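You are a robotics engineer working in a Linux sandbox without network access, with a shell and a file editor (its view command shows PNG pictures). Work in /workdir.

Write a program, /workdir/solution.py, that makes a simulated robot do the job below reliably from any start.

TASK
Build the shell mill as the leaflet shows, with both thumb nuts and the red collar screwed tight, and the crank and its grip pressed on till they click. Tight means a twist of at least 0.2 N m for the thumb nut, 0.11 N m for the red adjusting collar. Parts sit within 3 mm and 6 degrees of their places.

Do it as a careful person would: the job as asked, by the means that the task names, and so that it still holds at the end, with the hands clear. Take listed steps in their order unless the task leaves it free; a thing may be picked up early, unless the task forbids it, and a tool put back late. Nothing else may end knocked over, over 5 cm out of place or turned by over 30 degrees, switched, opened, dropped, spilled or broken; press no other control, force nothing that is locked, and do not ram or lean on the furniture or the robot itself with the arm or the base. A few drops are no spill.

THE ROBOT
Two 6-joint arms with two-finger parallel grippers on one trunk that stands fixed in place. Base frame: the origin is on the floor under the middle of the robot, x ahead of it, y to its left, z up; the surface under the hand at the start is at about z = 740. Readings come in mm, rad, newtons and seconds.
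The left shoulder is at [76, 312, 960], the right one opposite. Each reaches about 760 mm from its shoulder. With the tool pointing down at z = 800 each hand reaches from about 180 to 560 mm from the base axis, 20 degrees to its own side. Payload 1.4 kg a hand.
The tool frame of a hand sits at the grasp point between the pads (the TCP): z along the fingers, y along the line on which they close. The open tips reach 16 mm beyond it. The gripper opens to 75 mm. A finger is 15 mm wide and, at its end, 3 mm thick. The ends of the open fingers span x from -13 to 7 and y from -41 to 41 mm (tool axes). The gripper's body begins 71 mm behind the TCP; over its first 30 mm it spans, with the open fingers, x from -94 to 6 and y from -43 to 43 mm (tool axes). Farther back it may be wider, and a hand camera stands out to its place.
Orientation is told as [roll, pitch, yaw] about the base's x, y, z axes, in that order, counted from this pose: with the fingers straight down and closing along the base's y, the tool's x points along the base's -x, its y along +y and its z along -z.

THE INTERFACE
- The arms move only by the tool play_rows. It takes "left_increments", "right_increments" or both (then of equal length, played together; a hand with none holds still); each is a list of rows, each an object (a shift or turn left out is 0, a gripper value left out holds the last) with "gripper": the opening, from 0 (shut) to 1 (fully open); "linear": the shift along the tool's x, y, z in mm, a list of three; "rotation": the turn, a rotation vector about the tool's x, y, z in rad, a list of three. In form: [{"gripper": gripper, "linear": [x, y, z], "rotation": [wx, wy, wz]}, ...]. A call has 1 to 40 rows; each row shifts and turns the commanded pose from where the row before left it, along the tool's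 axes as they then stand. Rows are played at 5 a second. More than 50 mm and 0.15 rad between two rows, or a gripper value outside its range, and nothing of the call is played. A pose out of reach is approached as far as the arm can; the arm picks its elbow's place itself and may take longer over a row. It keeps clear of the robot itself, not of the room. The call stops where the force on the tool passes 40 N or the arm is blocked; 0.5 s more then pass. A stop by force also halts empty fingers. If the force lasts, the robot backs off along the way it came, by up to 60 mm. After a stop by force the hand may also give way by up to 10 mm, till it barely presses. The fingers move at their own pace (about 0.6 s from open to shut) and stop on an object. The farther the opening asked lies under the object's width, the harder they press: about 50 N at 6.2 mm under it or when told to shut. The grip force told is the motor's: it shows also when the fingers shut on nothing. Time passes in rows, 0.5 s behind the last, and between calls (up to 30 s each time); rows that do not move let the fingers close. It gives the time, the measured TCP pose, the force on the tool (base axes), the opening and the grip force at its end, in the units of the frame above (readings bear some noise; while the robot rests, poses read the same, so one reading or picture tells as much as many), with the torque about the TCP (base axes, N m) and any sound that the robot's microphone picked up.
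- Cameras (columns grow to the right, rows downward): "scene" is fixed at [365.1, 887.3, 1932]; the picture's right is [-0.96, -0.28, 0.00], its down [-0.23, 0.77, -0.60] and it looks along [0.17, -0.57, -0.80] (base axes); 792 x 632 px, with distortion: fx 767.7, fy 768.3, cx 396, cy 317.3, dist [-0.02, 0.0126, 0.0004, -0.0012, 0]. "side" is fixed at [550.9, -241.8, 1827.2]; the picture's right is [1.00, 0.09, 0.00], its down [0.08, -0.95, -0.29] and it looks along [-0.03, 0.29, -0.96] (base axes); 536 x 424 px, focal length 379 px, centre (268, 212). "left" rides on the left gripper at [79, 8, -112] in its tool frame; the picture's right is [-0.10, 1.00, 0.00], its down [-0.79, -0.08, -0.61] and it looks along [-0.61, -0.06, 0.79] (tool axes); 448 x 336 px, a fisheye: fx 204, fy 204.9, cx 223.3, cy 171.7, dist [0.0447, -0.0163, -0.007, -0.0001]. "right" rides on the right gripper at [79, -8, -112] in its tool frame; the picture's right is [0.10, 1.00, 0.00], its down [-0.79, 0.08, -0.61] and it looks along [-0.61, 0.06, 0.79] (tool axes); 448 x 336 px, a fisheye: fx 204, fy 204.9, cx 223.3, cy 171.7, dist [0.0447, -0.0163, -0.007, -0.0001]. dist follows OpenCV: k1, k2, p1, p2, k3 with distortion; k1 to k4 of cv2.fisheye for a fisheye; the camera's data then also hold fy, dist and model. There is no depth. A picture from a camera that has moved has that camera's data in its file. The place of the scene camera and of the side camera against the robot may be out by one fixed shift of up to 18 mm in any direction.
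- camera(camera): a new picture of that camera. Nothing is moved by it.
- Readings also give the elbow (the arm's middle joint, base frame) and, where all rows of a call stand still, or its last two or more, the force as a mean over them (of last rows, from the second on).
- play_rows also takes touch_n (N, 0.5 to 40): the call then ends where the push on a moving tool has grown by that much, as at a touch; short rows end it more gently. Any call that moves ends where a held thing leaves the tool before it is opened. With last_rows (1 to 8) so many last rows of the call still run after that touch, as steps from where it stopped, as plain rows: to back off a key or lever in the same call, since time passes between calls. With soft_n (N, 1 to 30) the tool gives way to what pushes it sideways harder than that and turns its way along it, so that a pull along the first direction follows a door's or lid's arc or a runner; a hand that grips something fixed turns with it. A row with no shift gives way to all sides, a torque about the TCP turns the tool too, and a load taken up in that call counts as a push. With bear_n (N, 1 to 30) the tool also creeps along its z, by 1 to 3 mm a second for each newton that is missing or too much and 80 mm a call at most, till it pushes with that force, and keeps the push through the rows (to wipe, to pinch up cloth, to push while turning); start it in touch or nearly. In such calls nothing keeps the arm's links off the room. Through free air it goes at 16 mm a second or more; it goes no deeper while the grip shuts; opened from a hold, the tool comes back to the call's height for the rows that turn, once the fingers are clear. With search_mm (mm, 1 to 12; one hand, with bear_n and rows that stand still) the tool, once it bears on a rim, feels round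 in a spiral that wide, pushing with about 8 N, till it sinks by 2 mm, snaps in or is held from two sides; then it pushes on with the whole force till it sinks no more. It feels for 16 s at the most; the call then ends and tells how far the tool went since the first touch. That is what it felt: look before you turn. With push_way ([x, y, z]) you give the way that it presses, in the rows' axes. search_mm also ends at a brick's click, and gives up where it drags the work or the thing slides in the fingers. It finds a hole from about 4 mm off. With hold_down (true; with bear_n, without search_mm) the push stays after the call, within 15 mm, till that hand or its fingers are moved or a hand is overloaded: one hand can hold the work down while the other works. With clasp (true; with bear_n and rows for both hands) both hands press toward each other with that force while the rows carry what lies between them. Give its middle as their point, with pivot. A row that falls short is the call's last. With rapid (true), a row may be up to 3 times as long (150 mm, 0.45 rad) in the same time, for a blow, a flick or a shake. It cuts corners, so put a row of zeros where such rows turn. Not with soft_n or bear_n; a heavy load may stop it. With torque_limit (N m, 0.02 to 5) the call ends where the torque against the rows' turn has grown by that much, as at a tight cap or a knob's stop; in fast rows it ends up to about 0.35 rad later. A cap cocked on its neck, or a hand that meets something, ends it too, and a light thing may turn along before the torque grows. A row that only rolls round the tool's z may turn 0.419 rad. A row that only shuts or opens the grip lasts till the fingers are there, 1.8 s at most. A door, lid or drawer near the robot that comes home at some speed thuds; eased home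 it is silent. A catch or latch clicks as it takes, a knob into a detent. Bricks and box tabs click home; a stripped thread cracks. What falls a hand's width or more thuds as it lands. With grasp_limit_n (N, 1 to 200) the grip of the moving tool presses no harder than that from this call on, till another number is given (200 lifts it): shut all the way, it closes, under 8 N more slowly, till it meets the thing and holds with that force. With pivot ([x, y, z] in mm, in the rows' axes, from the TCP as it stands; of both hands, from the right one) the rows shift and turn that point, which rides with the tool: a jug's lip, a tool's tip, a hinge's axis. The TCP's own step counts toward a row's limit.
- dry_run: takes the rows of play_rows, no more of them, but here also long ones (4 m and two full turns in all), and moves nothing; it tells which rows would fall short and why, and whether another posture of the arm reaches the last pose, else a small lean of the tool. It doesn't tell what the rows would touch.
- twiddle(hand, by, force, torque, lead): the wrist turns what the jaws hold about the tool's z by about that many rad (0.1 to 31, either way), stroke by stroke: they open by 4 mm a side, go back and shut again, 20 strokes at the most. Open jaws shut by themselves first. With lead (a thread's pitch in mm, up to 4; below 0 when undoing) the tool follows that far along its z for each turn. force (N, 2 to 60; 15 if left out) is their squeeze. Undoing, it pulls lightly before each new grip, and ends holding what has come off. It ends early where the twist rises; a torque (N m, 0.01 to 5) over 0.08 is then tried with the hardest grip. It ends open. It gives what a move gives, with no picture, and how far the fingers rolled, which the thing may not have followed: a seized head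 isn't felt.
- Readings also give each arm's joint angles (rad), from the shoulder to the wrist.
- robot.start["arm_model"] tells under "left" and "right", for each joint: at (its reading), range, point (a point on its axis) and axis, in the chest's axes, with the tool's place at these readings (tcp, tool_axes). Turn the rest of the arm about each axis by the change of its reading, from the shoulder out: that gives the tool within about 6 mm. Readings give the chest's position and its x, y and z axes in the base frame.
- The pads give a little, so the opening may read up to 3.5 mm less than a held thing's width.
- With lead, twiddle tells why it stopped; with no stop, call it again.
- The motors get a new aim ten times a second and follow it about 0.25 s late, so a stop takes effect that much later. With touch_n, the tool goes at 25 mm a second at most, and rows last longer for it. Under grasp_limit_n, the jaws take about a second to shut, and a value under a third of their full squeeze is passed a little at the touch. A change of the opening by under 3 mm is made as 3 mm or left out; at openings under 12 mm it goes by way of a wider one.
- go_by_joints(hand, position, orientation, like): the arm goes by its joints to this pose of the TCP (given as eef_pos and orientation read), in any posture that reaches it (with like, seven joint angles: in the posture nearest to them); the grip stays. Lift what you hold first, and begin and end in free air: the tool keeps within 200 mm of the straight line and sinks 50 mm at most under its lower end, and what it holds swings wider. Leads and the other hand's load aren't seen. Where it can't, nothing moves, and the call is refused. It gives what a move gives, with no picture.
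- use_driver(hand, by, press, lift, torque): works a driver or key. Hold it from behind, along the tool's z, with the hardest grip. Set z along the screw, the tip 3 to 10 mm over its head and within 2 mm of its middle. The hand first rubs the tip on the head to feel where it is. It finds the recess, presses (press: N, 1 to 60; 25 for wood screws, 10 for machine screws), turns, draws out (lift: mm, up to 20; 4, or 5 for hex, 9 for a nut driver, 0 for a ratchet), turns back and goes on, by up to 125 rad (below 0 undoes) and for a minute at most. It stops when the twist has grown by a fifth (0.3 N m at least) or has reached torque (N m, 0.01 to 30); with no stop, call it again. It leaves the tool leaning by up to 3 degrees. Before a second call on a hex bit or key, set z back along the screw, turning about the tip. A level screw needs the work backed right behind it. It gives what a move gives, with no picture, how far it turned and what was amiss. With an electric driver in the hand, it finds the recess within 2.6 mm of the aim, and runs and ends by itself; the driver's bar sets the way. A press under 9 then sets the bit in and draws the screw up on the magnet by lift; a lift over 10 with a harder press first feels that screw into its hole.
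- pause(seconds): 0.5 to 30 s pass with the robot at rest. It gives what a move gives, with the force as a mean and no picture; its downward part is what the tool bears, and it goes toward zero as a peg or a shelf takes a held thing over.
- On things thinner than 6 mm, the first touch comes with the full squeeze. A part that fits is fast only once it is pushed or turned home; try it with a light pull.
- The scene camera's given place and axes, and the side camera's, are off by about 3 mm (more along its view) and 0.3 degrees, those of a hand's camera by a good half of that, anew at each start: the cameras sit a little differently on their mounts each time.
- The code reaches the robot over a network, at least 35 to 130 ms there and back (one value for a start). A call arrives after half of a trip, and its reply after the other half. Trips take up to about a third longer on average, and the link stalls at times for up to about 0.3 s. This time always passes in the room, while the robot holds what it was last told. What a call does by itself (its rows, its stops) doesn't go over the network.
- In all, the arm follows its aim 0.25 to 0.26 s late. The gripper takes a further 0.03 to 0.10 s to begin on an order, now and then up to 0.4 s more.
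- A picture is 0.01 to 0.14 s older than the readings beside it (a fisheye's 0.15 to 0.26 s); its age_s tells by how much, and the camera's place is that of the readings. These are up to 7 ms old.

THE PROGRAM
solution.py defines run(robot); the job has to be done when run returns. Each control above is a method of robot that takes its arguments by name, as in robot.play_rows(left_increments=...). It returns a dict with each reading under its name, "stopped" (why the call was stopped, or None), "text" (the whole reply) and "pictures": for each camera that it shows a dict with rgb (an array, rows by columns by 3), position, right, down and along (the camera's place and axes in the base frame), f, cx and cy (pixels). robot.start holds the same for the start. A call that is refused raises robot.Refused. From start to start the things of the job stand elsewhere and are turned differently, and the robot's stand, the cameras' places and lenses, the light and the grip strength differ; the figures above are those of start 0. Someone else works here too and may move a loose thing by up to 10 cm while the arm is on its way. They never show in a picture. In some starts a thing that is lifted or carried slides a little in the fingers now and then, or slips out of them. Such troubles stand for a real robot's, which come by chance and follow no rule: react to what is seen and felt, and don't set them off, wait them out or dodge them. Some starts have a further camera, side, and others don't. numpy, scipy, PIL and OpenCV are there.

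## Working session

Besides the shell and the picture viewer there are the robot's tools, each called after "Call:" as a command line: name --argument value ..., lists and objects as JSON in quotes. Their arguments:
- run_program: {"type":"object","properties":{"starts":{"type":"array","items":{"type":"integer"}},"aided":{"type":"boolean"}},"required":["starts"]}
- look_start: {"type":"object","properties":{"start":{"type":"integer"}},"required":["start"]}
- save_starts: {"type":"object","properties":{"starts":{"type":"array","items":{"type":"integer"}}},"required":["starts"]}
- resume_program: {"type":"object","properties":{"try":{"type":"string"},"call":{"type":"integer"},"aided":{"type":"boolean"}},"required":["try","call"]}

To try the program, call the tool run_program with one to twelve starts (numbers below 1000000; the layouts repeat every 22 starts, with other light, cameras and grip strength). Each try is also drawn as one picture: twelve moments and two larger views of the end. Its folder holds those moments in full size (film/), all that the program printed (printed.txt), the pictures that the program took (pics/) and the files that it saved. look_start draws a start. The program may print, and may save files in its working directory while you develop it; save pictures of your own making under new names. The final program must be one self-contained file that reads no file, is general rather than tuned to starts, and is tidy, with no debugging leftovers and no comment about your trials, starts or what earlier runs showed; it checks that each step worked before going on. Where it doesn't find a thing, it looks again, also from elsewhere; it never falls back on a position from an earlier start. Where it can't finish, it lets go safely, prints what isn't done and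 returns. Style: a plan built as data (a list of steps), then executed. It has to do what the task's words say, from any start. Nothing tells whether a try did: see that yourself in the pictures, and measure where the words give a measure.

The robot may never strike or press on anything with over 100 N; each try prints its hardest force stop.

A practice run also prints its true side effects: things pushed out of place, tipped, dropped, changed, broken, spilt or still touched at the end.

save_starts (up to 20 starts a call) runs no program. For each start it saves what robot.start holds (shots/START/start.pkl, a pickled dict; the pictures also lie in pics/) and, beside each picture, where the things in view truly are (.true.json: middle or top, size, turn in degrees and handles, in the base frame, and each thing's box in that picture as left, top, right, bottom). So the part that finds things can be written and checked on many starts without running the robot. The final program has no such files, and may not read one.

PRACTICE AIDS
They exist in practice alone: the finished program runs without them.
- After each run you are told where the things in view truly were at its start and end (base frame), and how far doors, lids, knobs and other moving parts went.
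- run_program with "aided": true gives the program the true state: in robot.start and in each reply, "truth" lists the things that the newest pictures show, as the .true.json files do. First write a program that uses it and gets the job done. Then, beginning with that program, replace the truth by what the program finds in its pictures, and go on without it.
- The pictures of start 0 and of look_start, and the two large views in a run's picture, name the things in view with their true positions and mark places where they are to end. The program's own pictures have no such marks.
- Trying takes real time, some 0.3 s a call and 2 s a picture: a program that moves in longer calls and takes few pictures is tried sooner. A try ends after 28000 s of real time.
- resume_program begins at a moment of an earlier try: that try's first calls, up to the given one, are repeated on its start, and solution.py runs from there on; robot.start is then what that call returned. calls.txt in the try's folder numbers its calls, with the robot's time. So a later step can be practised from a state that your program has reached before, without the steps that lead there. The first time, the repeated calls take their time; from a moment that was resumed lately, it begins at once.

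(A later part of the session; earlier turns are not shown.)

Call:
run_program --starts '[1000,1001,1002,1003,1004,1005,1006,1007,1008,1009,1010,1011]'

```text
start 1000: the program ran to its end; ended at 2066 s after 1218 calls; force stops 0; side effects: none; picture: runs/040_start1000/film.png
truly, at the start (base frame, mm): meal drawer middle [500.0, -130.0, 771.0], turned -90.0 degrees; brass foot bush middle [376.0, -12.0, 759.0], turned 48.0 degrees; mill spindle middle [530.0, 195.0, 822.0], turned -90.0 degrees; orange sweeper middle [589.0, -135.0, 755.0], turned -100.0 degrees; cone burr middle [522.0, 506.0, 757.0], turned 34.0 degrees; feed worm middle [545.0, -301.0, 761.0], turned -77.0 degrees; burr housing middle [540.0, 310.0, 765.0], turned -90.0 degrees; ring burr middle [309.0, -242.0, 762.0], turned -167.0 degrees; green hopper middle [442.0, -326.0, 769.0], turned -98.0 degrees; finger guard middle [298.0, 380.0, 756.0], turned -23.0 degrees; mill bridge middle [455.0, 310.0, 759.0], turned -90.0 degrees; white top bush middle [338.0, 244.0, 760.0], turned -34.0 degrees; burr brush middle [490.0, 420.0, 794.0], turned -90.0 degrees; thumb nut middle [632.0, 45.0, 747.0], turned 125.0 degrees; thumb nut middle [262.0, 19.0, 751.0], turned -107.0 degrees; red adjusting collar middle [381.0, 460.0, 760.0], turned 76.0 degrees
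truly, at the end (base frame, mm): meal drawer middle [484.0, 49.0, 779.0], turned -90.0 degrees; brass foot bush middle [505.0, 50.0, 817.0], turned 22.0 degrees; mill spindle middle [505.0, 49.0, 883.0], turned -124.0 degrees; orange sweeper middle [505.0, 50.0, 837.0], turned -94.0 degrees; cone burr middle [505.0, 49.0, 855.0], turned -82.0 degrees; feed worm middle [505.0, 49.0, 879.0], turned -3.0 degrees; burr housing middle [505.0, 50.0, 833.0], turned -90.0 degrees; ring burr middle [505.0, 50.0, 856.0], turned -118.0 degrees; green hopper middle [505.0, 50.0, 889.0], turned -90.0 degrees; finger guard middle [505.0, 49.0, 899.0], turned -30.0 degrees; mill bridge middle [505.0, 50.0, 919.0], turned -90.0 degrees; white top bush middle [505.0, 50.0, 926.0], turned -67.0 degrees; burr brush middle [432.0, -24.0, 802.0], turned -89.0 degrees; thumb nut middle [505.0, -8.0, 926.0], turned 105.0 degrees; thumb nut middle [505.0, 108.0, 926.0], turned -49.0 degrees; red adjusting collar middle [505.0, 50.0, 932.0], turned 10.0 degrees
Setback: no grasp brings the left nut to its place
Setback: the crank doesn't go on
The mill is built.

start 1001: the program ran to its end; ended at 1920 s after 1144 calls; force stops 0; side effects: none; picture: runs/040_start1001/film.png
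truly, at the start (base frame, mm): meal drawer middle [536.0, -277.0, 771.0], turned -111.0 degrees; brass foot bush middle [601.0, 33.0, 750.0], turned -172.0 degrees; mill spindle middle [530.0, 45.0, 822.0], turned -90.0 degrees; orange sweeper middle [334.0, -212.0, 755.0], turned -5.0 degrees; cone burr middle [262.0, 99.0, 758.0], turned 77.0 degrees; feed worm middle [299.0, -284.0, 761.0], turned -139.0 degrees; burr housing middle [572.0, 320.0, 765.0], turned 77.0 degrees; ring burr middle [273.0, -412.0, 762.0], turned 61.0 degrees; green hopper middle [499.0, -405.0, 769.0], turned 176.0 degrees; finger guard middle [389.0, 140.0, 756.0], turned -67.0 degrees; mill bridge middle [548.0, 135.0, 759.0], turned -137.0 degrees; white top bush middle [444.0, 71.0, 760.0], turned -87.0 degrees; burr brush middle [490.0, 270.0, 794.0], turned -90.0 degrees; thumb nut middle [293.0, 44.0, 756.0], turned 89.0 degrees; thumb nut middle [262.0, -134.0, 751.0], turned -113.0 degrees; red adjusting collar middle [344.0, 315.0, 760.0], turned 40.0 degrees
truly, at the end (base frame, mm): meal drawer middle [484.0, -99.0, 779.0], turned -90.0 degrees; brass foot bush middle [505.0, -100.0, 817.0], turned -157.0 degrees; mill spindle middle [505.0, -101.0, 883.0], turned -90.0 degrees; orange sweeper middle [505.0, -100.0, 837.0], turned 89.0 degrees; cone burr middle [505.0, -100.0, 855.0], turned 79.0 degrees; feed worm middle [505.0, -101.0, 879.0], turned -106.0 degrees; burr housing middle [506.0, -100.0, 833.0], turned 90.0 degrees; ring burr middle [506.0, -100.0, 856.0], turned 29.0 degrees; green hopper middle [506.0, -101.0, 889.0], turned -90.0 degrees; finger guard middle [505.0, -101.0, 899.0], turned -88.0 degrees; mill bridge middle [505.0, -100.0, 919.0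], turned -90.0 degrees; white top bush middle [505.0, -101.0, 926.0], turned -87.0 degrees; burr brush middle [432.0, -174.0, 802.0], turned -60.0 degrees; thumb nut middle [505.0, -42.0, 926.0], turned 39.0 degrees; thumb nut middle [505.0, -158.0, 926.0], turned 114.0 degrees; red adjusting collar middle [505.0, -100.0, 932.0], turned 44.0 degrees
Setback: the hopper has slipped out of the jaws
The mill is built.

start 1002: the program ran to its end; ended at 1934 s after 1223 calls; force stops 0; side effects: none; picture: runs/040_start1002/film.png
truly, at the start (base frame, mm): meal drawer middle [550.0, -180.0, 771.0], turned -90.0 degrees; brass foot bush middle [344.0, 84.0, 759.0], turned 153.0 degrees; mill spindle middle [580.0, 145.0, 822.0], turned -90.0 degrees; orange sweeper middle [657.0, -174.0, 749.0], turned -94.0 degrees; cone burr middle [454.0, 200.0, 761.0], turned 116.0 degrees; feed worm middle [508.0, -330.0, 761.0], turned 63.0 degrees; burr housing middle [590.0, 260.0, 765.0], turned -90.0 degrees; ring burr middle [349.0, -305.0, 762.0], turned -35.0 degrees; green hopper middle [628.0, -362.0, 769.0], turned -128.0 degrees; finger guard middle [363.0, 278.0, 756.0], turned -121.0 degrees; mill bridge middle [505.0, 260.0, 759.0], turned -90.0 degrees; white top bush middle [400.0, 89.0, 760.0], turned 176.0 degrees; burr brush middle [540.0, 370.0, 794.0], turned -90.0 degrees; thumb nut middle [375.0, 37.0, 756.0], turned 160.0 degrees; thumb nut middle [365.0, 190.0, 756.0], turned 66.0 degrees; red adjusting collar middle [422.0, 422.0, 760.0], turned -135.0 degrees
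truly, at the end (base frame, mm): meal drawer middle [533.0, 0.0, 779.0], turned -91.0 degrees; brass foot bush middle [555.0, 0.0, 817.0], turned 100.0 degrees; orange sweeper middle [555.0, 0.0, 837.0], turned -92.0 degrees; cone burr middle [555.0, 0.0, 855.0], turned 122.0 degrees; feed worm middle [555.0, 0.0, 879.0], turned 69.0 degrees; burr housing middle [555.0, 0.0, 833.0], turned -90.0 degrees; ring burr middle [554.0, 0.0, 856.0], turned 32.0 degrees; green hopper middle [555.0, 0.0, 889.0], turned -91.0 degrees; finger guard middle [555.0, -1.0, 899.0], turned -152.0 degrees; mill bridge middle [555.0, 0.0, 919.0], turned -91.0 degrees; white top bush middle [555.0, -1.0, 926.0], turned 111.0 degrees; burr brush middle [481.0, -74.0, 802.0], turned -91.0 degrees; thumb nut middle [555.0, -58.0, 926.0], turned 95.0 degrees; thumb nut middle [555.0, 58.0, 926.0], turned 56.0 degrees; red adjusting collar middle [555.0, 0.0, 932.0], turned 164.0 degrees; mill crank middle [555.0, -37.0, 955.0], turned -91.0 degrees
Setback: the sweeper sticks short of its place
Setback: the top doesn't go on
The mill is built.

start 1003: the program ran to its end; ended at 2075 s after 1271 calls; force stops 0; side effects: none; picture: runs/040_start1003/film.png
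truly, at the start (base frame, mm): meal drawer middle [630.0, -186.0, 771.0], turned 5.0 degrees; brass foot bush middle [651.0, 142.0, 750.0], turned 100.0 degrees; mill spindle middle [580.0, 145.0, 822.0], turned -90.0 degrees; orange sweeper middle [348.0, -377.0, 755.0], turned 100.0 degrees; cone burr middle [367.0, 264.0, 761.0], turned -12.0 degrees; feed worm middle [436.0, -435.0, 761.0], turned -15.0 degrees; burr housing middle [590.0, 260.0, 765.0], turned -90.0 degrees; ring burr middle [575.0, -311.0, 762.0], turned 178.0 degrees; green hopper middle [554.0, -451.0, 767.0], turned 5.0 degrees; finger guard middle [361.0, 374.0, 756.0], turned 150.0 degrees; mill bridge middle [505.0, 260.0, 759.0], turned -90.0 degrees; white top bush middle [438.0, 33.0, 760.0], turned 175.0 degrees; burr brush middle [540.0, 370.0, 794.0], turned -90.0 degrees; thumb nut middle [430.0, -30.0, 756.0], turned -46.0 degrees; thumb nut middle [311.0, 74.0, 749.0], turned -69.0 degrees; red adjusting collar middle [481.0, 386.0, 760.0], turned 162.0 degrees
truly, at the end (base frame, mm): meal drawer middle [534.0, -1.0, 779.0], turned -90.0 degrees; brass foot bush middle [555.0, 0.0, 817.0], turned 84.0 degrees; mill spindle middle [555.0, -1.0, 883.0], turned -95.0 degrees; orange sweeper middle [555.0, 0.0, 837.0], turned 96.0 degrees; cone burr middle [555.0, 0.0, 855.0], turned -63.0 degrees; feed worm middle [556.0, 0.0, 879.0], turned 31.0 degrees; burr housing middle [555.0, 0.0, 833.0], turned -90.0 degrees; ring burr middle [555.0, 0.0, 856.0], turned 169.0 degrees; green hopper middle [555.0, 0.0, 889.0], turned 90.0 degrees; finger guard middle [556.0, -1.0, 899.0], turned 150.0 degrees; mill bridge middle [556.0, 0.0, 919.0], turned -90.0 degrees; white top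 bush middle [555.0, -1.0, 926.0], turned 161.0 degrees; burr brush middle [482.0, -75.0, 802.0], turned -90.0 degrees; thumb nut middle [555.0, -58.0, 926.0], turned -151.0 degrees; thumb nut middle [555.0, 58.0, 926.0], turned -65.0 degrees; red adjusting collar middle [556.0, -1.0, 932.0], turned 106.0 degrees
Setback: the foot has been moved
Setback: the foot has been moved
Setback: the foot has been moved
The mill is built.

start 1004: the program ran to its end; ended at 1806 s after 1150 calls; force stops 0; side effects: none; picture: runs/040_start1004/film.png
truly, at the start (base frame, mm): meal drawer middle [525.0, -233.0, 771.0], turned -112.0 degrees; brass foot bush middle [602.0, 82.0, 750.0], turned -152.0 degrees; mill spindle middle [530.0, 95.0, 822.0], turned -90.0 degrees; orange sweeper middle [290.0, -279.0, 755.0], turned -55.0 degrees; cone burr middle [455.0, 366.0, 761.0], turned 154.0 degrees; feed worm middle [334.0, -182.0, 761.0], turned 49.0 degrees; burr housing middle [560.0, 202.0, 765.0], turned -83.0 degrees; ring burr middle [376.0, -268.0, 762.0], turned 12.0 degrees; green hopper middle [497.0, -437.0, 769.0], turned -177.0 degrees; finger guard middle [332.0, 293.0, 756.0], turned 29.0 degrees; mill bridge middle [354.0, 209.0, 759.0], turned -176.0 degrees; white top bush middle [463.0, 105.0, 760.0], turned 3.0 degrees; burr brush middle [490.0, 320.0, 794.0], turned -90.0 degrees; thumb nut middle [327.0, 99.0, 756.0], turned -163.0 degrees; thumb nut middle [646.0, -105.0, 747.0], turned 140.0 degrees; red adjusting collar middle [554.0, 381.0, 760.0], turned -79.0 degrees
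truly, at the end (base frame, mm): meal drawer middle [484.0, -49.0, 779.0], turned -90.0 degrees; brass foot bush middle [505.0, -50.0, 817.0], turned -66.0 degrees; mill spindle middle [505.0, -50.0, 883.0], turned -100.0 degrees; orange sweeper middle [505.0, -50.0, 837.0], turned 92.0 degrees; cone burr middle [505.0, -50.0, 855.0], turned 149.0 degrees; feed worm middle [505.0, -50.0, 879.0], turned 92.0 degrees; burr housing middle [505.0, -50.0, 833.0], turned -91.0 degrees; ring burr middle [506.0, -49.0, 856.0], turned 51.0 degrees; green hopper middle [505.0, -50.0, 889.0], turned -90.0 degrees; finger guard middle [505.0, -50.0, 899.0], turned 19.0 degrees; mill bridge middle [505.0, -50.0, 919.0], turned 90.0 degrees; white top bush middle [505.0, -50.0, 926.0], turned -21.0 degrees; burr brush middle [432.0, -124.0, 802.0], turned -91.0 degrees; thumb nut middle [505.0, -108.0, 926.0], turned 94.0 degrees; thumb nut middle [505.0, 8.0, 926.0], turned 101.0 degrees; red adjusting collar middle [505.0, -50.0, 932.0], turned -99.0 degrees
The mill is built.

start 1005: the program ran to its end; ended at 2176 s after 1360 calls; force stops 0; side effects: none; picture: runs/040_start1005/film.png
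truly, at the start (base frame, mm): meal drawer middle [550.0, -230.0, 771.0], turned -90.0 degrees; brass foot bush middle [395.0, -99.0, 759.0], turned 163.0 degrees; mill spindle middle [580.0, 95.0, 822.0], turned -90.0 degrees; orange sweeper middle [652.0, -301.0, 752.0], turned 6.0 degrees; cone burr middle [476.0, 389.0, 761.0], turned 26.0 degrees; feed worm middle [415.0, -180.0, 761.0], turned 138.0 degrees; burr housing middle [558.0, 209.0, 765.0], turned 83.0 degrees; ring burr middle [459.0, -391.0, 762.0], turned 4.0 degrees; green hopper middle [580.0, -499.0, 767.0], turned 169.0 degrees; finger guard middle [571.0, 374.0, 756.0], turned 94.0 degrees; mill bridge middle [356.0, 271.0, 759.0], turned 52.0 degrees; white top bush middle [305.0, -74.0, 751.0], turned -176.0 degrees; burr brush middle [540.0, 320.0, 794.0], turned -90.0 degrees; thumb nut middle [478.0, 88.0, 756.0], turned -142.0 degrees; thumb nut middle [330.0, 14.0, 756.0], turned 85.0 degrees; red adjusting collar middle [470.0, 255.0, 760.0], turned -13.0 degrees
truly, at the end (base frame, mm): meal drawer middle [534.0, -49.0, 779.0], turned -90.0 degrees; brass foot bush middle [555.0, -50.0, 817.0], turned -139.0 degrees; mill spindle middle [555.0, -50.0, 883.0], turned -101.0 degrees; orange sweeper middle [555.0, -50.0, 837.0], turned 91.0 degrees; cone burr middle [555.0, -50.0, 855.0], turned 13.0 degrees; feed worm middle [555.0, -50.0, 879.0], turned -179.0 degrees; burr housing middle [555.0, -50.0, 833.0], turned 90.0 degrees; ring burr middle [554.0, -50.0, 856.0], turned 21.0 degrees; green hopper middle [555.0, -49.0, 889.0], turned -90.0 degrees; finger guard middle [555.0, -50.0, 899.0], turned 89.0 degrees; mill bridge middle [555.0, -50.0, 919.0], turned 90.0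 degrees; white top bush middle [555.0, -50.0, 926.0], turned 158.0 degrees; burr brush middle [482.0, -124.0, 802.0], turned -90.0 degrees; thumb nut middle [555.0, 8.0, 926.0], turned -162.0 degrees; thumb nut middle [555.0, -108.0, 926.0], turned -11.0 degrees; red adjusting collar middle [555.0, -50.0, 932.0], turned -41.0 degrees
Setback: the sweeper doesn't go on
Setback: the crank has been moved
Setback: the right arm finds no clear way
The mill is built.

start 1006: the program ran to its end; ended at 1943 s after 1135 calls; force stops 0; side effects: none; picture: runs/040_start1006/film.png
truly, at the start (base frame, mm): meal drawer middle [575.0, -224.0, 771.0], turned -4.0 degrees; brass foot bush middle [567.0, 89.0, 759.0], turned 43.0 degrees; mill spindle middle [530.0, 95.0, 822.0], turned -90.0 degrees; orange sweeper middle [301.0, -322.0, 755.0], turned 94.0 degrees; cone burr middle [460.0, 197.0, 761.0], turned -138.0 degrees; feed worm middle [437.0, -346.0, 761.0], turned -136.0 degrees; burr housing middle [540.0, 210.0, 765.0], turned -90.0 degrees; ring burr middle [305.0, -425.0, 762.0], turned -174.0 degrees; green hopper middle [544.0, -407.0, 769.0], turned 135.0 degrees; finger guard middle [329.0, 234.0, 756.0], turned 10.0 degrees; mill bridge middle [429.0, 386.0, 759.0], turned -18.0 degrees; white top bush middle [467.0, 95.0, 760.0], turned 59.0 degrees; burr brush middle [490.0, 320.0, 794.0], turned -90.0 degrees; thumb nut middle [368.0, 23.0, 756.0], turned 54.0 degrees; thumb nut middle [256.0, 10.0, 753.0], turned -86.0 degrees; red adjusting collar middle [571.0, 323.0, 760.0], turned 41.0 degrees
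truly, at the end (base frame, mm): meal drawer middle [484.0, -49.0, 779.0], turned -90.0 degrees; brass foot bush middle [505.0, -50.0, 817.0], turned -93.0 degrees; mill spindle middle [505.0, -50.0, 883.0], turned -103.0 degrees; orange sweeper middle [505.0, -50.0, 837.0], turned 86.0 degrees; cone burr middle [505.0, -50.0, 855.0], turned 177.0 degrees; feed worm middle [505.0, -50.0, 879.0], turned -115.0 degrees; burr housing middle [505.0, -50.0, 833.0], turned -90.0 degrees; ring burr middle [504.0, -51.0, 856.0], turned 157.0 degrees; green hopper middle [504.0, -50.0, 889.0], turned -90.0 degrees; finger guard middle [505.0, -51.0, 899.0], turned -31.0 degrees; mill bridge middle [506.0, -50.0, 919.0], turned -90.0 degrees; white top bush middle [505.0, -50.0, 926.0], turned 34.0 degrees; burr brush middle [432.0, -124.0, 802.0], turned -89.0 degrees; thumb nut middle [505.0, -108.0, 926.0], turned -21.0 degrees; thumb nut middle [505.0, 8.0, 926.0], turned 90.0 degrees; red adjusting collar middle [506.0, -50.0, 932.0], turned 68.0 degrees
The mill is built.

start 1007: the program ran to its end; ended at 1553 s after 937 calls; force stops 0; side effects: none; picture: runs/040_start1007/film.png
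truly, at the start (base frame, mm): meal drawer middle [550.0, -280.0, 771.0], turned -90.0 degrees; brass foot bush middle [498.0, 16.0, 759.0], turned 163.0 degrees; mill spindle middle [580.0, 45.0, 822.0], turned -90.0 degrees; orange sweeper middle [460.0, -366.0, 755.0], turned 20.0 degrees; cone burr middle [355.0, 197.0, 761.0], turned 177.0 degrees; feed worm middle [522.0, -443.0, 761.0], turned -61.0 degrees; burr housing middle [370.0, 305.0, 765.0], turned 116.0 degrees; ring burr middle [344.0, -248.0, 762.0], turned 117.0 degrees; green hopper middle [367.0, -449.0, 769.0], turned -87.0 degrees; finger guard middle [617.0, 296.0, 756.0], turned -165.0 degrees; mill bridge middle [507.0, 349.0, 757.0], turned -141.0 degrees; white top bush middle [337.0, 9.0, 760.0], turned 90.0 degrees; burr brush middle [540.0, 270.0, 794.0], turned -90.0 degrees; thumb nut middle [311.0, 90.0, 751.0], turned -177.0 degrees; thumb nut middle [424.0, 48.0, 756.0], turned 99.0 degrees; red adjusting collar middle [427.0, 112.0, 760.0], turned 63.0 degrees
truly, at the end (base frame, mm): meal drawer middle [535.0, -100.0, 779.0], turned -90.0 degrees; brass foot bush middle [555.0, -100.0, 817.0], turned -110.0 degrees; mill spindle middle [555.0, -100.0, 883.0], turned -91.0 degrees; orange sweeper middle [555.0, -100.0, 837.0], turned 89.0 degrees; cone burr middle [555.0, -100.0, 855.0], turned 122.0 degrees; feed worm middle [555.0, -100.0, 879.0], turned -15.0 degrees; burr housing middle [555.0, -99.0, 833.0], turned 90.0 degrees; ring burr middle [556.0, -100.0, 856.0], turned 54.0 degrees; green hopper middle [555.0, -99.0, 889.0], turned 90.0 degrees; finger guard middle [555.0, -100.0, 899.0], turned -145.0 degrees; mill bridge middle [556.0, -100.0, 919.0],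 turned 90.0 degrees; white top bush middle [556.0, -100.0, 926.0], turned 99.0 degrees; burr brush middle [540.0, 270.0, 794.0], turned -90.0 degrees; thumb nut middle [556.0, -158.0, 926.0], turned 92.0 degrees; thumb nut middle [555.0, -42.0, 926.0], turned 94.0 degrees; red adjusting collar middle [427.0, 112.0, 760.0], turned 63.0 degrees
Setback: the sweeper doesn't go on
Setback: the sweeper has been moved
Setback: the bridge has been moved
Setback: the bridge has been moved
Setback: the bridge has been moved
Setback: the right nut doesn't go on
Setback: the right nut has slipped out of the jaws
Setback: the right nut has been moved
Setback: the right nut has been moved
Setback: the right nut doesn't come tight
Setback: the right nut doesn't come tight
Setback: the right nut doesn't come tight
Setback: the right nut doesn't come tight
Not done: screw (right nut), screw (left nut), screw (collar), press (crank), lower (brush), press (grip)

start 1008: the program ran to its end; ended at 2076 s after 1225 calls; force stops 0; side effects: none; picture: runs/040_start1008/film.png
truly, at the start (base frame, mm): meal drawer middle [589.0, -192.0, 771.0], turned 94.0 degrees; brass foot bush middle [301.0, 152.0, 750.0], turned -96.0 degrees; mill spindle middle [580.0, 145.0, 822.0], turned -90.0 degrees; orange sweeper middle [359.0, -268.0, 755.0], turned 17.0 degrees; cone burr middle [451.0, 434.0, 761.0], turned -151.0 degrees; feed worm middle [306.0, -263.0, 752.0], turned 173.0 degrees; burr housing middle [615.0, 333.0, 765.0], turned 110.0 degrees; ring burr middle [364.0, -398.0, 762.0], turned 156.0 degrees; green hopper middle [528.0, -406.0, 769.0], turned -65.0 degrees; finger guard middle [338.0, 245.0, 756.0], turned -108.0 degrees; mill bridge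 middle [505.0, 260.0, 759.0], turned -90.0 degrees; white top bush middle [668.0, 3.0, 751.0], turned 67.0 degrees; burr brush middle [540.0, 370.0, 794.0], turned -90.0 degrees; thumb nut middle [357.0, -37.0, 756.0], turned 111.0 degrees; thumb nut middle [410.0, -17.0, 756.0], turned -41.0 degrees; red adjusting collar middle [604.0, 208.0, 760.0], turned -88.0 degrees
truly, at the end (base frame, mm): meal drawer middle [534.0, 0.0, 779.0], turned -90.0 degrees; mill spindle middle [555.0, -1.0, 884.0], turned -106.0 degrees; orange sweeper middle [555.0, 0.0, 837.0], turned 93.0 degrees; cone burr middle [555.0, 0.0, 855.0], turned 176.0 degrees; feed worm middle [555.0, -1.0, 879.0], turned -180.0 degrees; burr housing middle [555.0, -1.0, 833.0], turned 90.0 degrees; ring burr middle [554.0, -1.0, 856.0], turned 135.0 degrees; green hopper middle [555.0, -1.0, 889.0], turned 90.0 degrees; finger guard middle [555.0, -1.0, 899.0], turned -147.0 degrees; mill bridge middle [555.0, -1.0, 919.0], turned -90.0 degrees; white top bush middle [555.0, -1.0, 926.0], turned 95.0 degrees; burr brush middle [483.0, -74.0, 802.0], turned -98.0 degrees; thumb nut middle [556.0, 58.0, 926.0], turned 100.0 degrees; thumb nut middle [555.0, -58.0, 926.0], turned -112.0 degrees; red adjusting collar middle [555.0, -1.0, 932.0], turned -117.0 degrees; mill crank middle [556.0, -37.0, 955.0], turned -89.0 degrees
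Setback: the crank has swung aside
The mill is built.

start 1009: the program ran to its end; ended at 1907 s after 1133 calls; force stops 1, the hardest at 40 N; side effects: none; picture: runs/040_start1009/film.png
truly, at the start (base frame, mm): meal drawer middle [550.0, -180.0, 771.0], turned -90.0 degrees; brass foot bush middle [625.0, 151.0, 759.0], turned 38.0 degrees; mill spindle middle [580.0, 145.0, 822.0], turned -90.0 degrees; orange sweeper middle [448.0, -150.0, 755.0], turned 7.0 degrees; cone burr middle [308.0, 233.0, 757.0], turned -24.0 degrees; feed worm middle [355.0, -424.0, 761.0], turned 11.0 degrees; burr housing middle [622.0, 400.0, 765.0], turned 83.0 degrees; ring burr middle [337.0, -241.0, 762.0], turned 138.0 degrees; green hopper middle [593.0, -301.0, 769.0], turned -172.0 degrees; finger guard middle [358.0, 340.0, 756.0], turned 61.0 degrees; mill bridge middle [479.0, 253.0, 759.0], turned 0.0 degrees; white top bush middle [404.0, 45.0, 760.0], turned -60.0 degrees; burr brush middle [540.0, 370.0, 794.0], turned -90.0 degrees; thumb nut middle [349.0, 159.0, 756.0], turned -159.0 degrees; thumb nut middle [509.0, 130.0, 756.0], turned -101.0 degrees; red adjusting collar middle [409.0, 417.0, 760.0], turned -117.0 degrees
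truly, at the end (base frame, mm): meal drawer middle [533.0, 0.0, 779.0], turned -89.0 degrees; brass foot bush middle [555.0, 1.0, 817.0], turned 156.0 degrees; mill spindle middle [555.0, 0.0, 883.0], turned -102.0 degrees; orange sweeper middle [555.0, 0.0, 837.0], turned 89.0 degrees; cone burr middle [554.0, 0.0, 855.0], turned -149.0 degrees; feed worm middle [555.0, -1.0, 879.0], turned 17.0 degrees; burr housing middle [555.0, 0.0, 833.0], turned 90.0 degrees; ring burr middle [555.0, -1.0, 856.0], turned -159.0 degrees; green hopper middle [555.0, 0.0, 889.0], turned -90.0 degrees; finger guard middle [555.0, -1.0, 899.0], turned -28.0 degrees; mill bridge middle [554.0, 0.0, 919.0], turned -90.0 degrees; white top bush middle [555.0, -1.0, 926.0], turned -82.0 degrees; burr brush middle [482.0, -74.0, 802.0], turned -91.0 degrees; thumb nut middle [555.0, -58.0, 926.0], turned 104.0 degrees; thumb nut middle [555.0, 58.0, 926.0], turned -109.0 degrees; red adjusting collar middle [554.0, 0.0, 932.0], turned -176.0 degrees
Setback: stopped in row 16 (left hand): the force on the tool passed its limit at 40 N (the readings are from after the stop); the commanded pose is now the measured one
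Setback: the foot isn't where it seemed to be
The mill is built.

start 1010: the program ran to its end; ended at 1815 s after 1091 calls; force stops 0; side effects: none; picture: runs/040_start1010/film.png
truly, at the start (base frame, mm): meal drawer middle [306.0, -372.0, 771.0], turned -3.0 degrees; brass foot bush middle [491.0, 202.0, 759.0], turned 28.0 degrees; mill spindle middle [530.0, 195.0, 822.0], turned -90.0 degrees; orange sweeper middle [286.0, -273.0, 755.0], turned -110.0 degrees; cone burr middle [310.0, 355.0, 761.0], turned -89.0 degrees; feed worm middle [554.0, -76.0, 761.0], turned -7.0 degrees; burr housing middle [540.0, 310.0, 765.0], turned -90.0 degrees; ring burr middle [361.0, -208.0, 762.0], turned 102.0 degrees; green hopper middle [495.0, -328.0, 769.0], turned -162.0 degrees; finger guard middle [541.0, 502.0, 754.0], turned -30.0 degrees; mill bridge middle [455.0, 310.0, 759.0], turned -90.0 degrees; white top bush middle [585.0, 208.0, 760.0], turned 100.0 degrees; burr brush middle [490.0, 420.0, 794.0], turned -90.0 degrees; thumb nut middle [367.0, 48.0, 756.0], turned 111.0 degrees; thumb nut middle [261.0, 25.0, 749.0], turned -30.0 degrees; red adjusting collar middle [354.0, 292.0, 760.0], turned 178.0 degrees
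truly, at the end (base frame, mm): meal drawer middle [484.0, 50.0, 779.0], turned -90.0 degrees; brass foot bush middle [505.0, 50.0, 817.0], turned 38.0 degrees; mill spindle middle [505.0, 49.0, 883.0], turned -109.0 degrees; orange sweeper middle [505.0, 50.0, 837.0], turned -79.0 degrees; cone burr middle [505.0, 50.0, 855.0], turned -56.0 degrees; feed worm middle [505.0, 50.0, 879.0], turned -8.0 degrees; burr housing middle [505.0, 50.0, 833.0], turned -90.0 degrees; ring burr middle [504.0, 50.0, 856.0], turned 142.0 degrees; green hopper middle [505.0, 50.0, 889.0], turned -90.0 degrees; finger guard middle [505.0, 49.0, 899.0], turned -91.0 degrees; mill bridge middle [506.0, 50.0, 919.0], turned -90.0 degrees; white top bush middle [506.0, 49.0, 926.0], turned 65.0 degrees; burr brush middle [432.0, -24.0, 802.0], turned -100.0 degrees; thumb nut middle [505.0, -8.0, 926.0], turned -27.0 degrees; thumb nut middle [505.0, 108.0, 926.0], turned 122.0 degrees; red adjusting collar middle [506.0, 49.0, 932.0], turned 159.0 degrees
The mill is built.

start 1011: the program ran to its end; ended at 2153 s after 1266 calls; force stops 0; side effects: none; picture: runs/040_start1011/film.png
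truly, at the start (base frame, mm): meal drawer middle [616.0, -127.0, 771.0], turned 124.0 degrees; brass foot bush middle [655.0, 47.0, 750.0], turned -91.0 degrees; mill spindle middle [580.0, 195.0, 822.0], turned -90.0 degrees; orange sweeper middle [360.0, -115.0, 755.0], turned -40.0 degrees; cone burr middle [458.0, 248.0, 761.0], turned 92.0 degrees; feed worm middle [400.0, -318.0, 761.0], turned 156.0 degrees; burr housing middle [590.0, 310.0, 765.0], turned -90.0 degrees; ring burr middle [315.0, -262.0, 761.0], turned 51.0 degrees; green hopper middle [599.0, -338.0, 769.0], turned -142.0 degrees; finger guard middle [500.0, 358.0, 756.0], turned 103.0 degrees; mill bridge middle [466.0, 502.0, 757.0], turned 30.0 degrees; white top bush middle [423.0, -9.0, 760.0], turned 74.0 degrees; burr brush middle [540.0, 420.0, 794.0], turned -90.0 degrees; thumb nut middle [402.0, 141.0, 756.0], turned -84.0 degrees; thumb nut middle [326.0, 215.0, 756.0], turned 153.0 degrees; red adjusting collar middle [314.0, 297.0, 758.0], turned 87.0 degrees
truly, at the end (base frame, mm): meal drawer middle [534.0, 49.0, 779.0], turned -90.0 degrees; orange sweeper middle [555.0, 50.0, 837.0], turned -81.0 degrees; feed worm middle [555.0, 49.0, 879.0], turned 151.0 degrees; burr housing middle [555.0, 50.0, 833.0], turned -90.0 degrees; ring burr middle [555.0, 49.0, 856.0], turned 152.0 degrees; green hopper middle [555.0, 50.0, 889.0], turned -90.0 degrees; finger guard middle [555.0, 49.0, 899.0], turned 29.0 degrees; mill bridge middle [555.0, 49.0, 919.0], turned -90.0 degrees; white top bush middle [555.0, 49.0, 926.0], turned 110.0 degrees; burr brush middle [482.0, -24.0, 802.0], turned -88.0 degrees; thumb nut middle [555.0, 108.0, 926.0], turned -86.0 degrees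; thumb nut middle [555.0, -8.0, 926.0], turned 51.0 degrees; red adjusting collar middle [555.0, 49.0, 932.0], turned 12.0 degrees; mill crank middle [555.0, 13.0, 955.0], turned -90.0 degrees; wooden crank grip middle [555.0, -25.0, 967.0], turned -166.0 degrees; muslin middle [647.0, -543.0, 757.0], its own corners [[753.0, -479.0, 741.0], [712.0, -585.0, 741.0], [674.0, -685.0, 761.0], [500.0, -472.0, 741.0]], 38% lying open
Setback: no grasp brings the foot to its place
Setback: no grasp brings the foot to its place
Setback: no grasp brings the foot to its place
Setback: no grasp brings the foot to its place
Setback: no grasp brings the foot to its place
Setback: the grip has swung aside
The mill is built.
```

```bash
cd /workdir && cmp solution.py old/final_a.py && echo same && ls && ls -d tries/* 2>/dev/null | tail -15; wc -l src/*.py
```

```text
same
L.sh
a0.py
a1.py
a2.py
a3.py
a4.py
a5.py
a6.py
a7.py
dev.py
dv.py
e1.py
ed.py
exp1.py
exp2.py
exp3.py
exp4.py
exp5.py
exp6.py
exp7.py
exp8.py
exp9.py
f0.py
f1.py
f2.py
f3.py
f4.py
f4.sh
f5.py
f6.py
f7.py
fin.sh
g1.py
g2.py
go.sh
lg.sh
lint.py
mk.sh
mont.py
off.py
old
pics
plot.py
q.sh
r1.py
r2.py
r3.py
r4.py
r5.py
runs
sh.py
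shots
solution.py
src
start0
t1.py
t2.py
t3.py
t4.py
t5.py
t6.py
t7.py
t8.py
t9.py
tr.py
v
   190 src/arm.py
   224 src/belief.py
   114 src/cam.py
   235 src/find.py
   485 src/fit.py
   162 src/geo.py
    23 src/head.py
   347 src/job.py
   120 src/kin.py
   147 src/parts.py
   326 src/plan.py
    55 src/run.py
   267 src/sight.py
  2695 total
```

```bash
cd /workdir && ls runs | tail -30; ls runs/* -d | tail -3; ls $(ls -d runs/* | tail -1)
```

```text
036_start36
036_start37
036_start38
036_start39
037_start38
038_start44
038_start47
038_start48
038_start49
038_start53
038_start54
038_start55
038_start56
038_start62
038_start63
038_start64
038_start65
039_start53
040_start1000
040_start1001
040_start1002
040_start1003
040_start1004
040_start1005
040_start1006
040_start1007
040_start1008
040_start1009
040_start1010
040_start1011
runs/040_start1009
runs/040_start1010
runs/040_start1011
calls.txt
film
film.png
pics
printed.txt
solution.py
```

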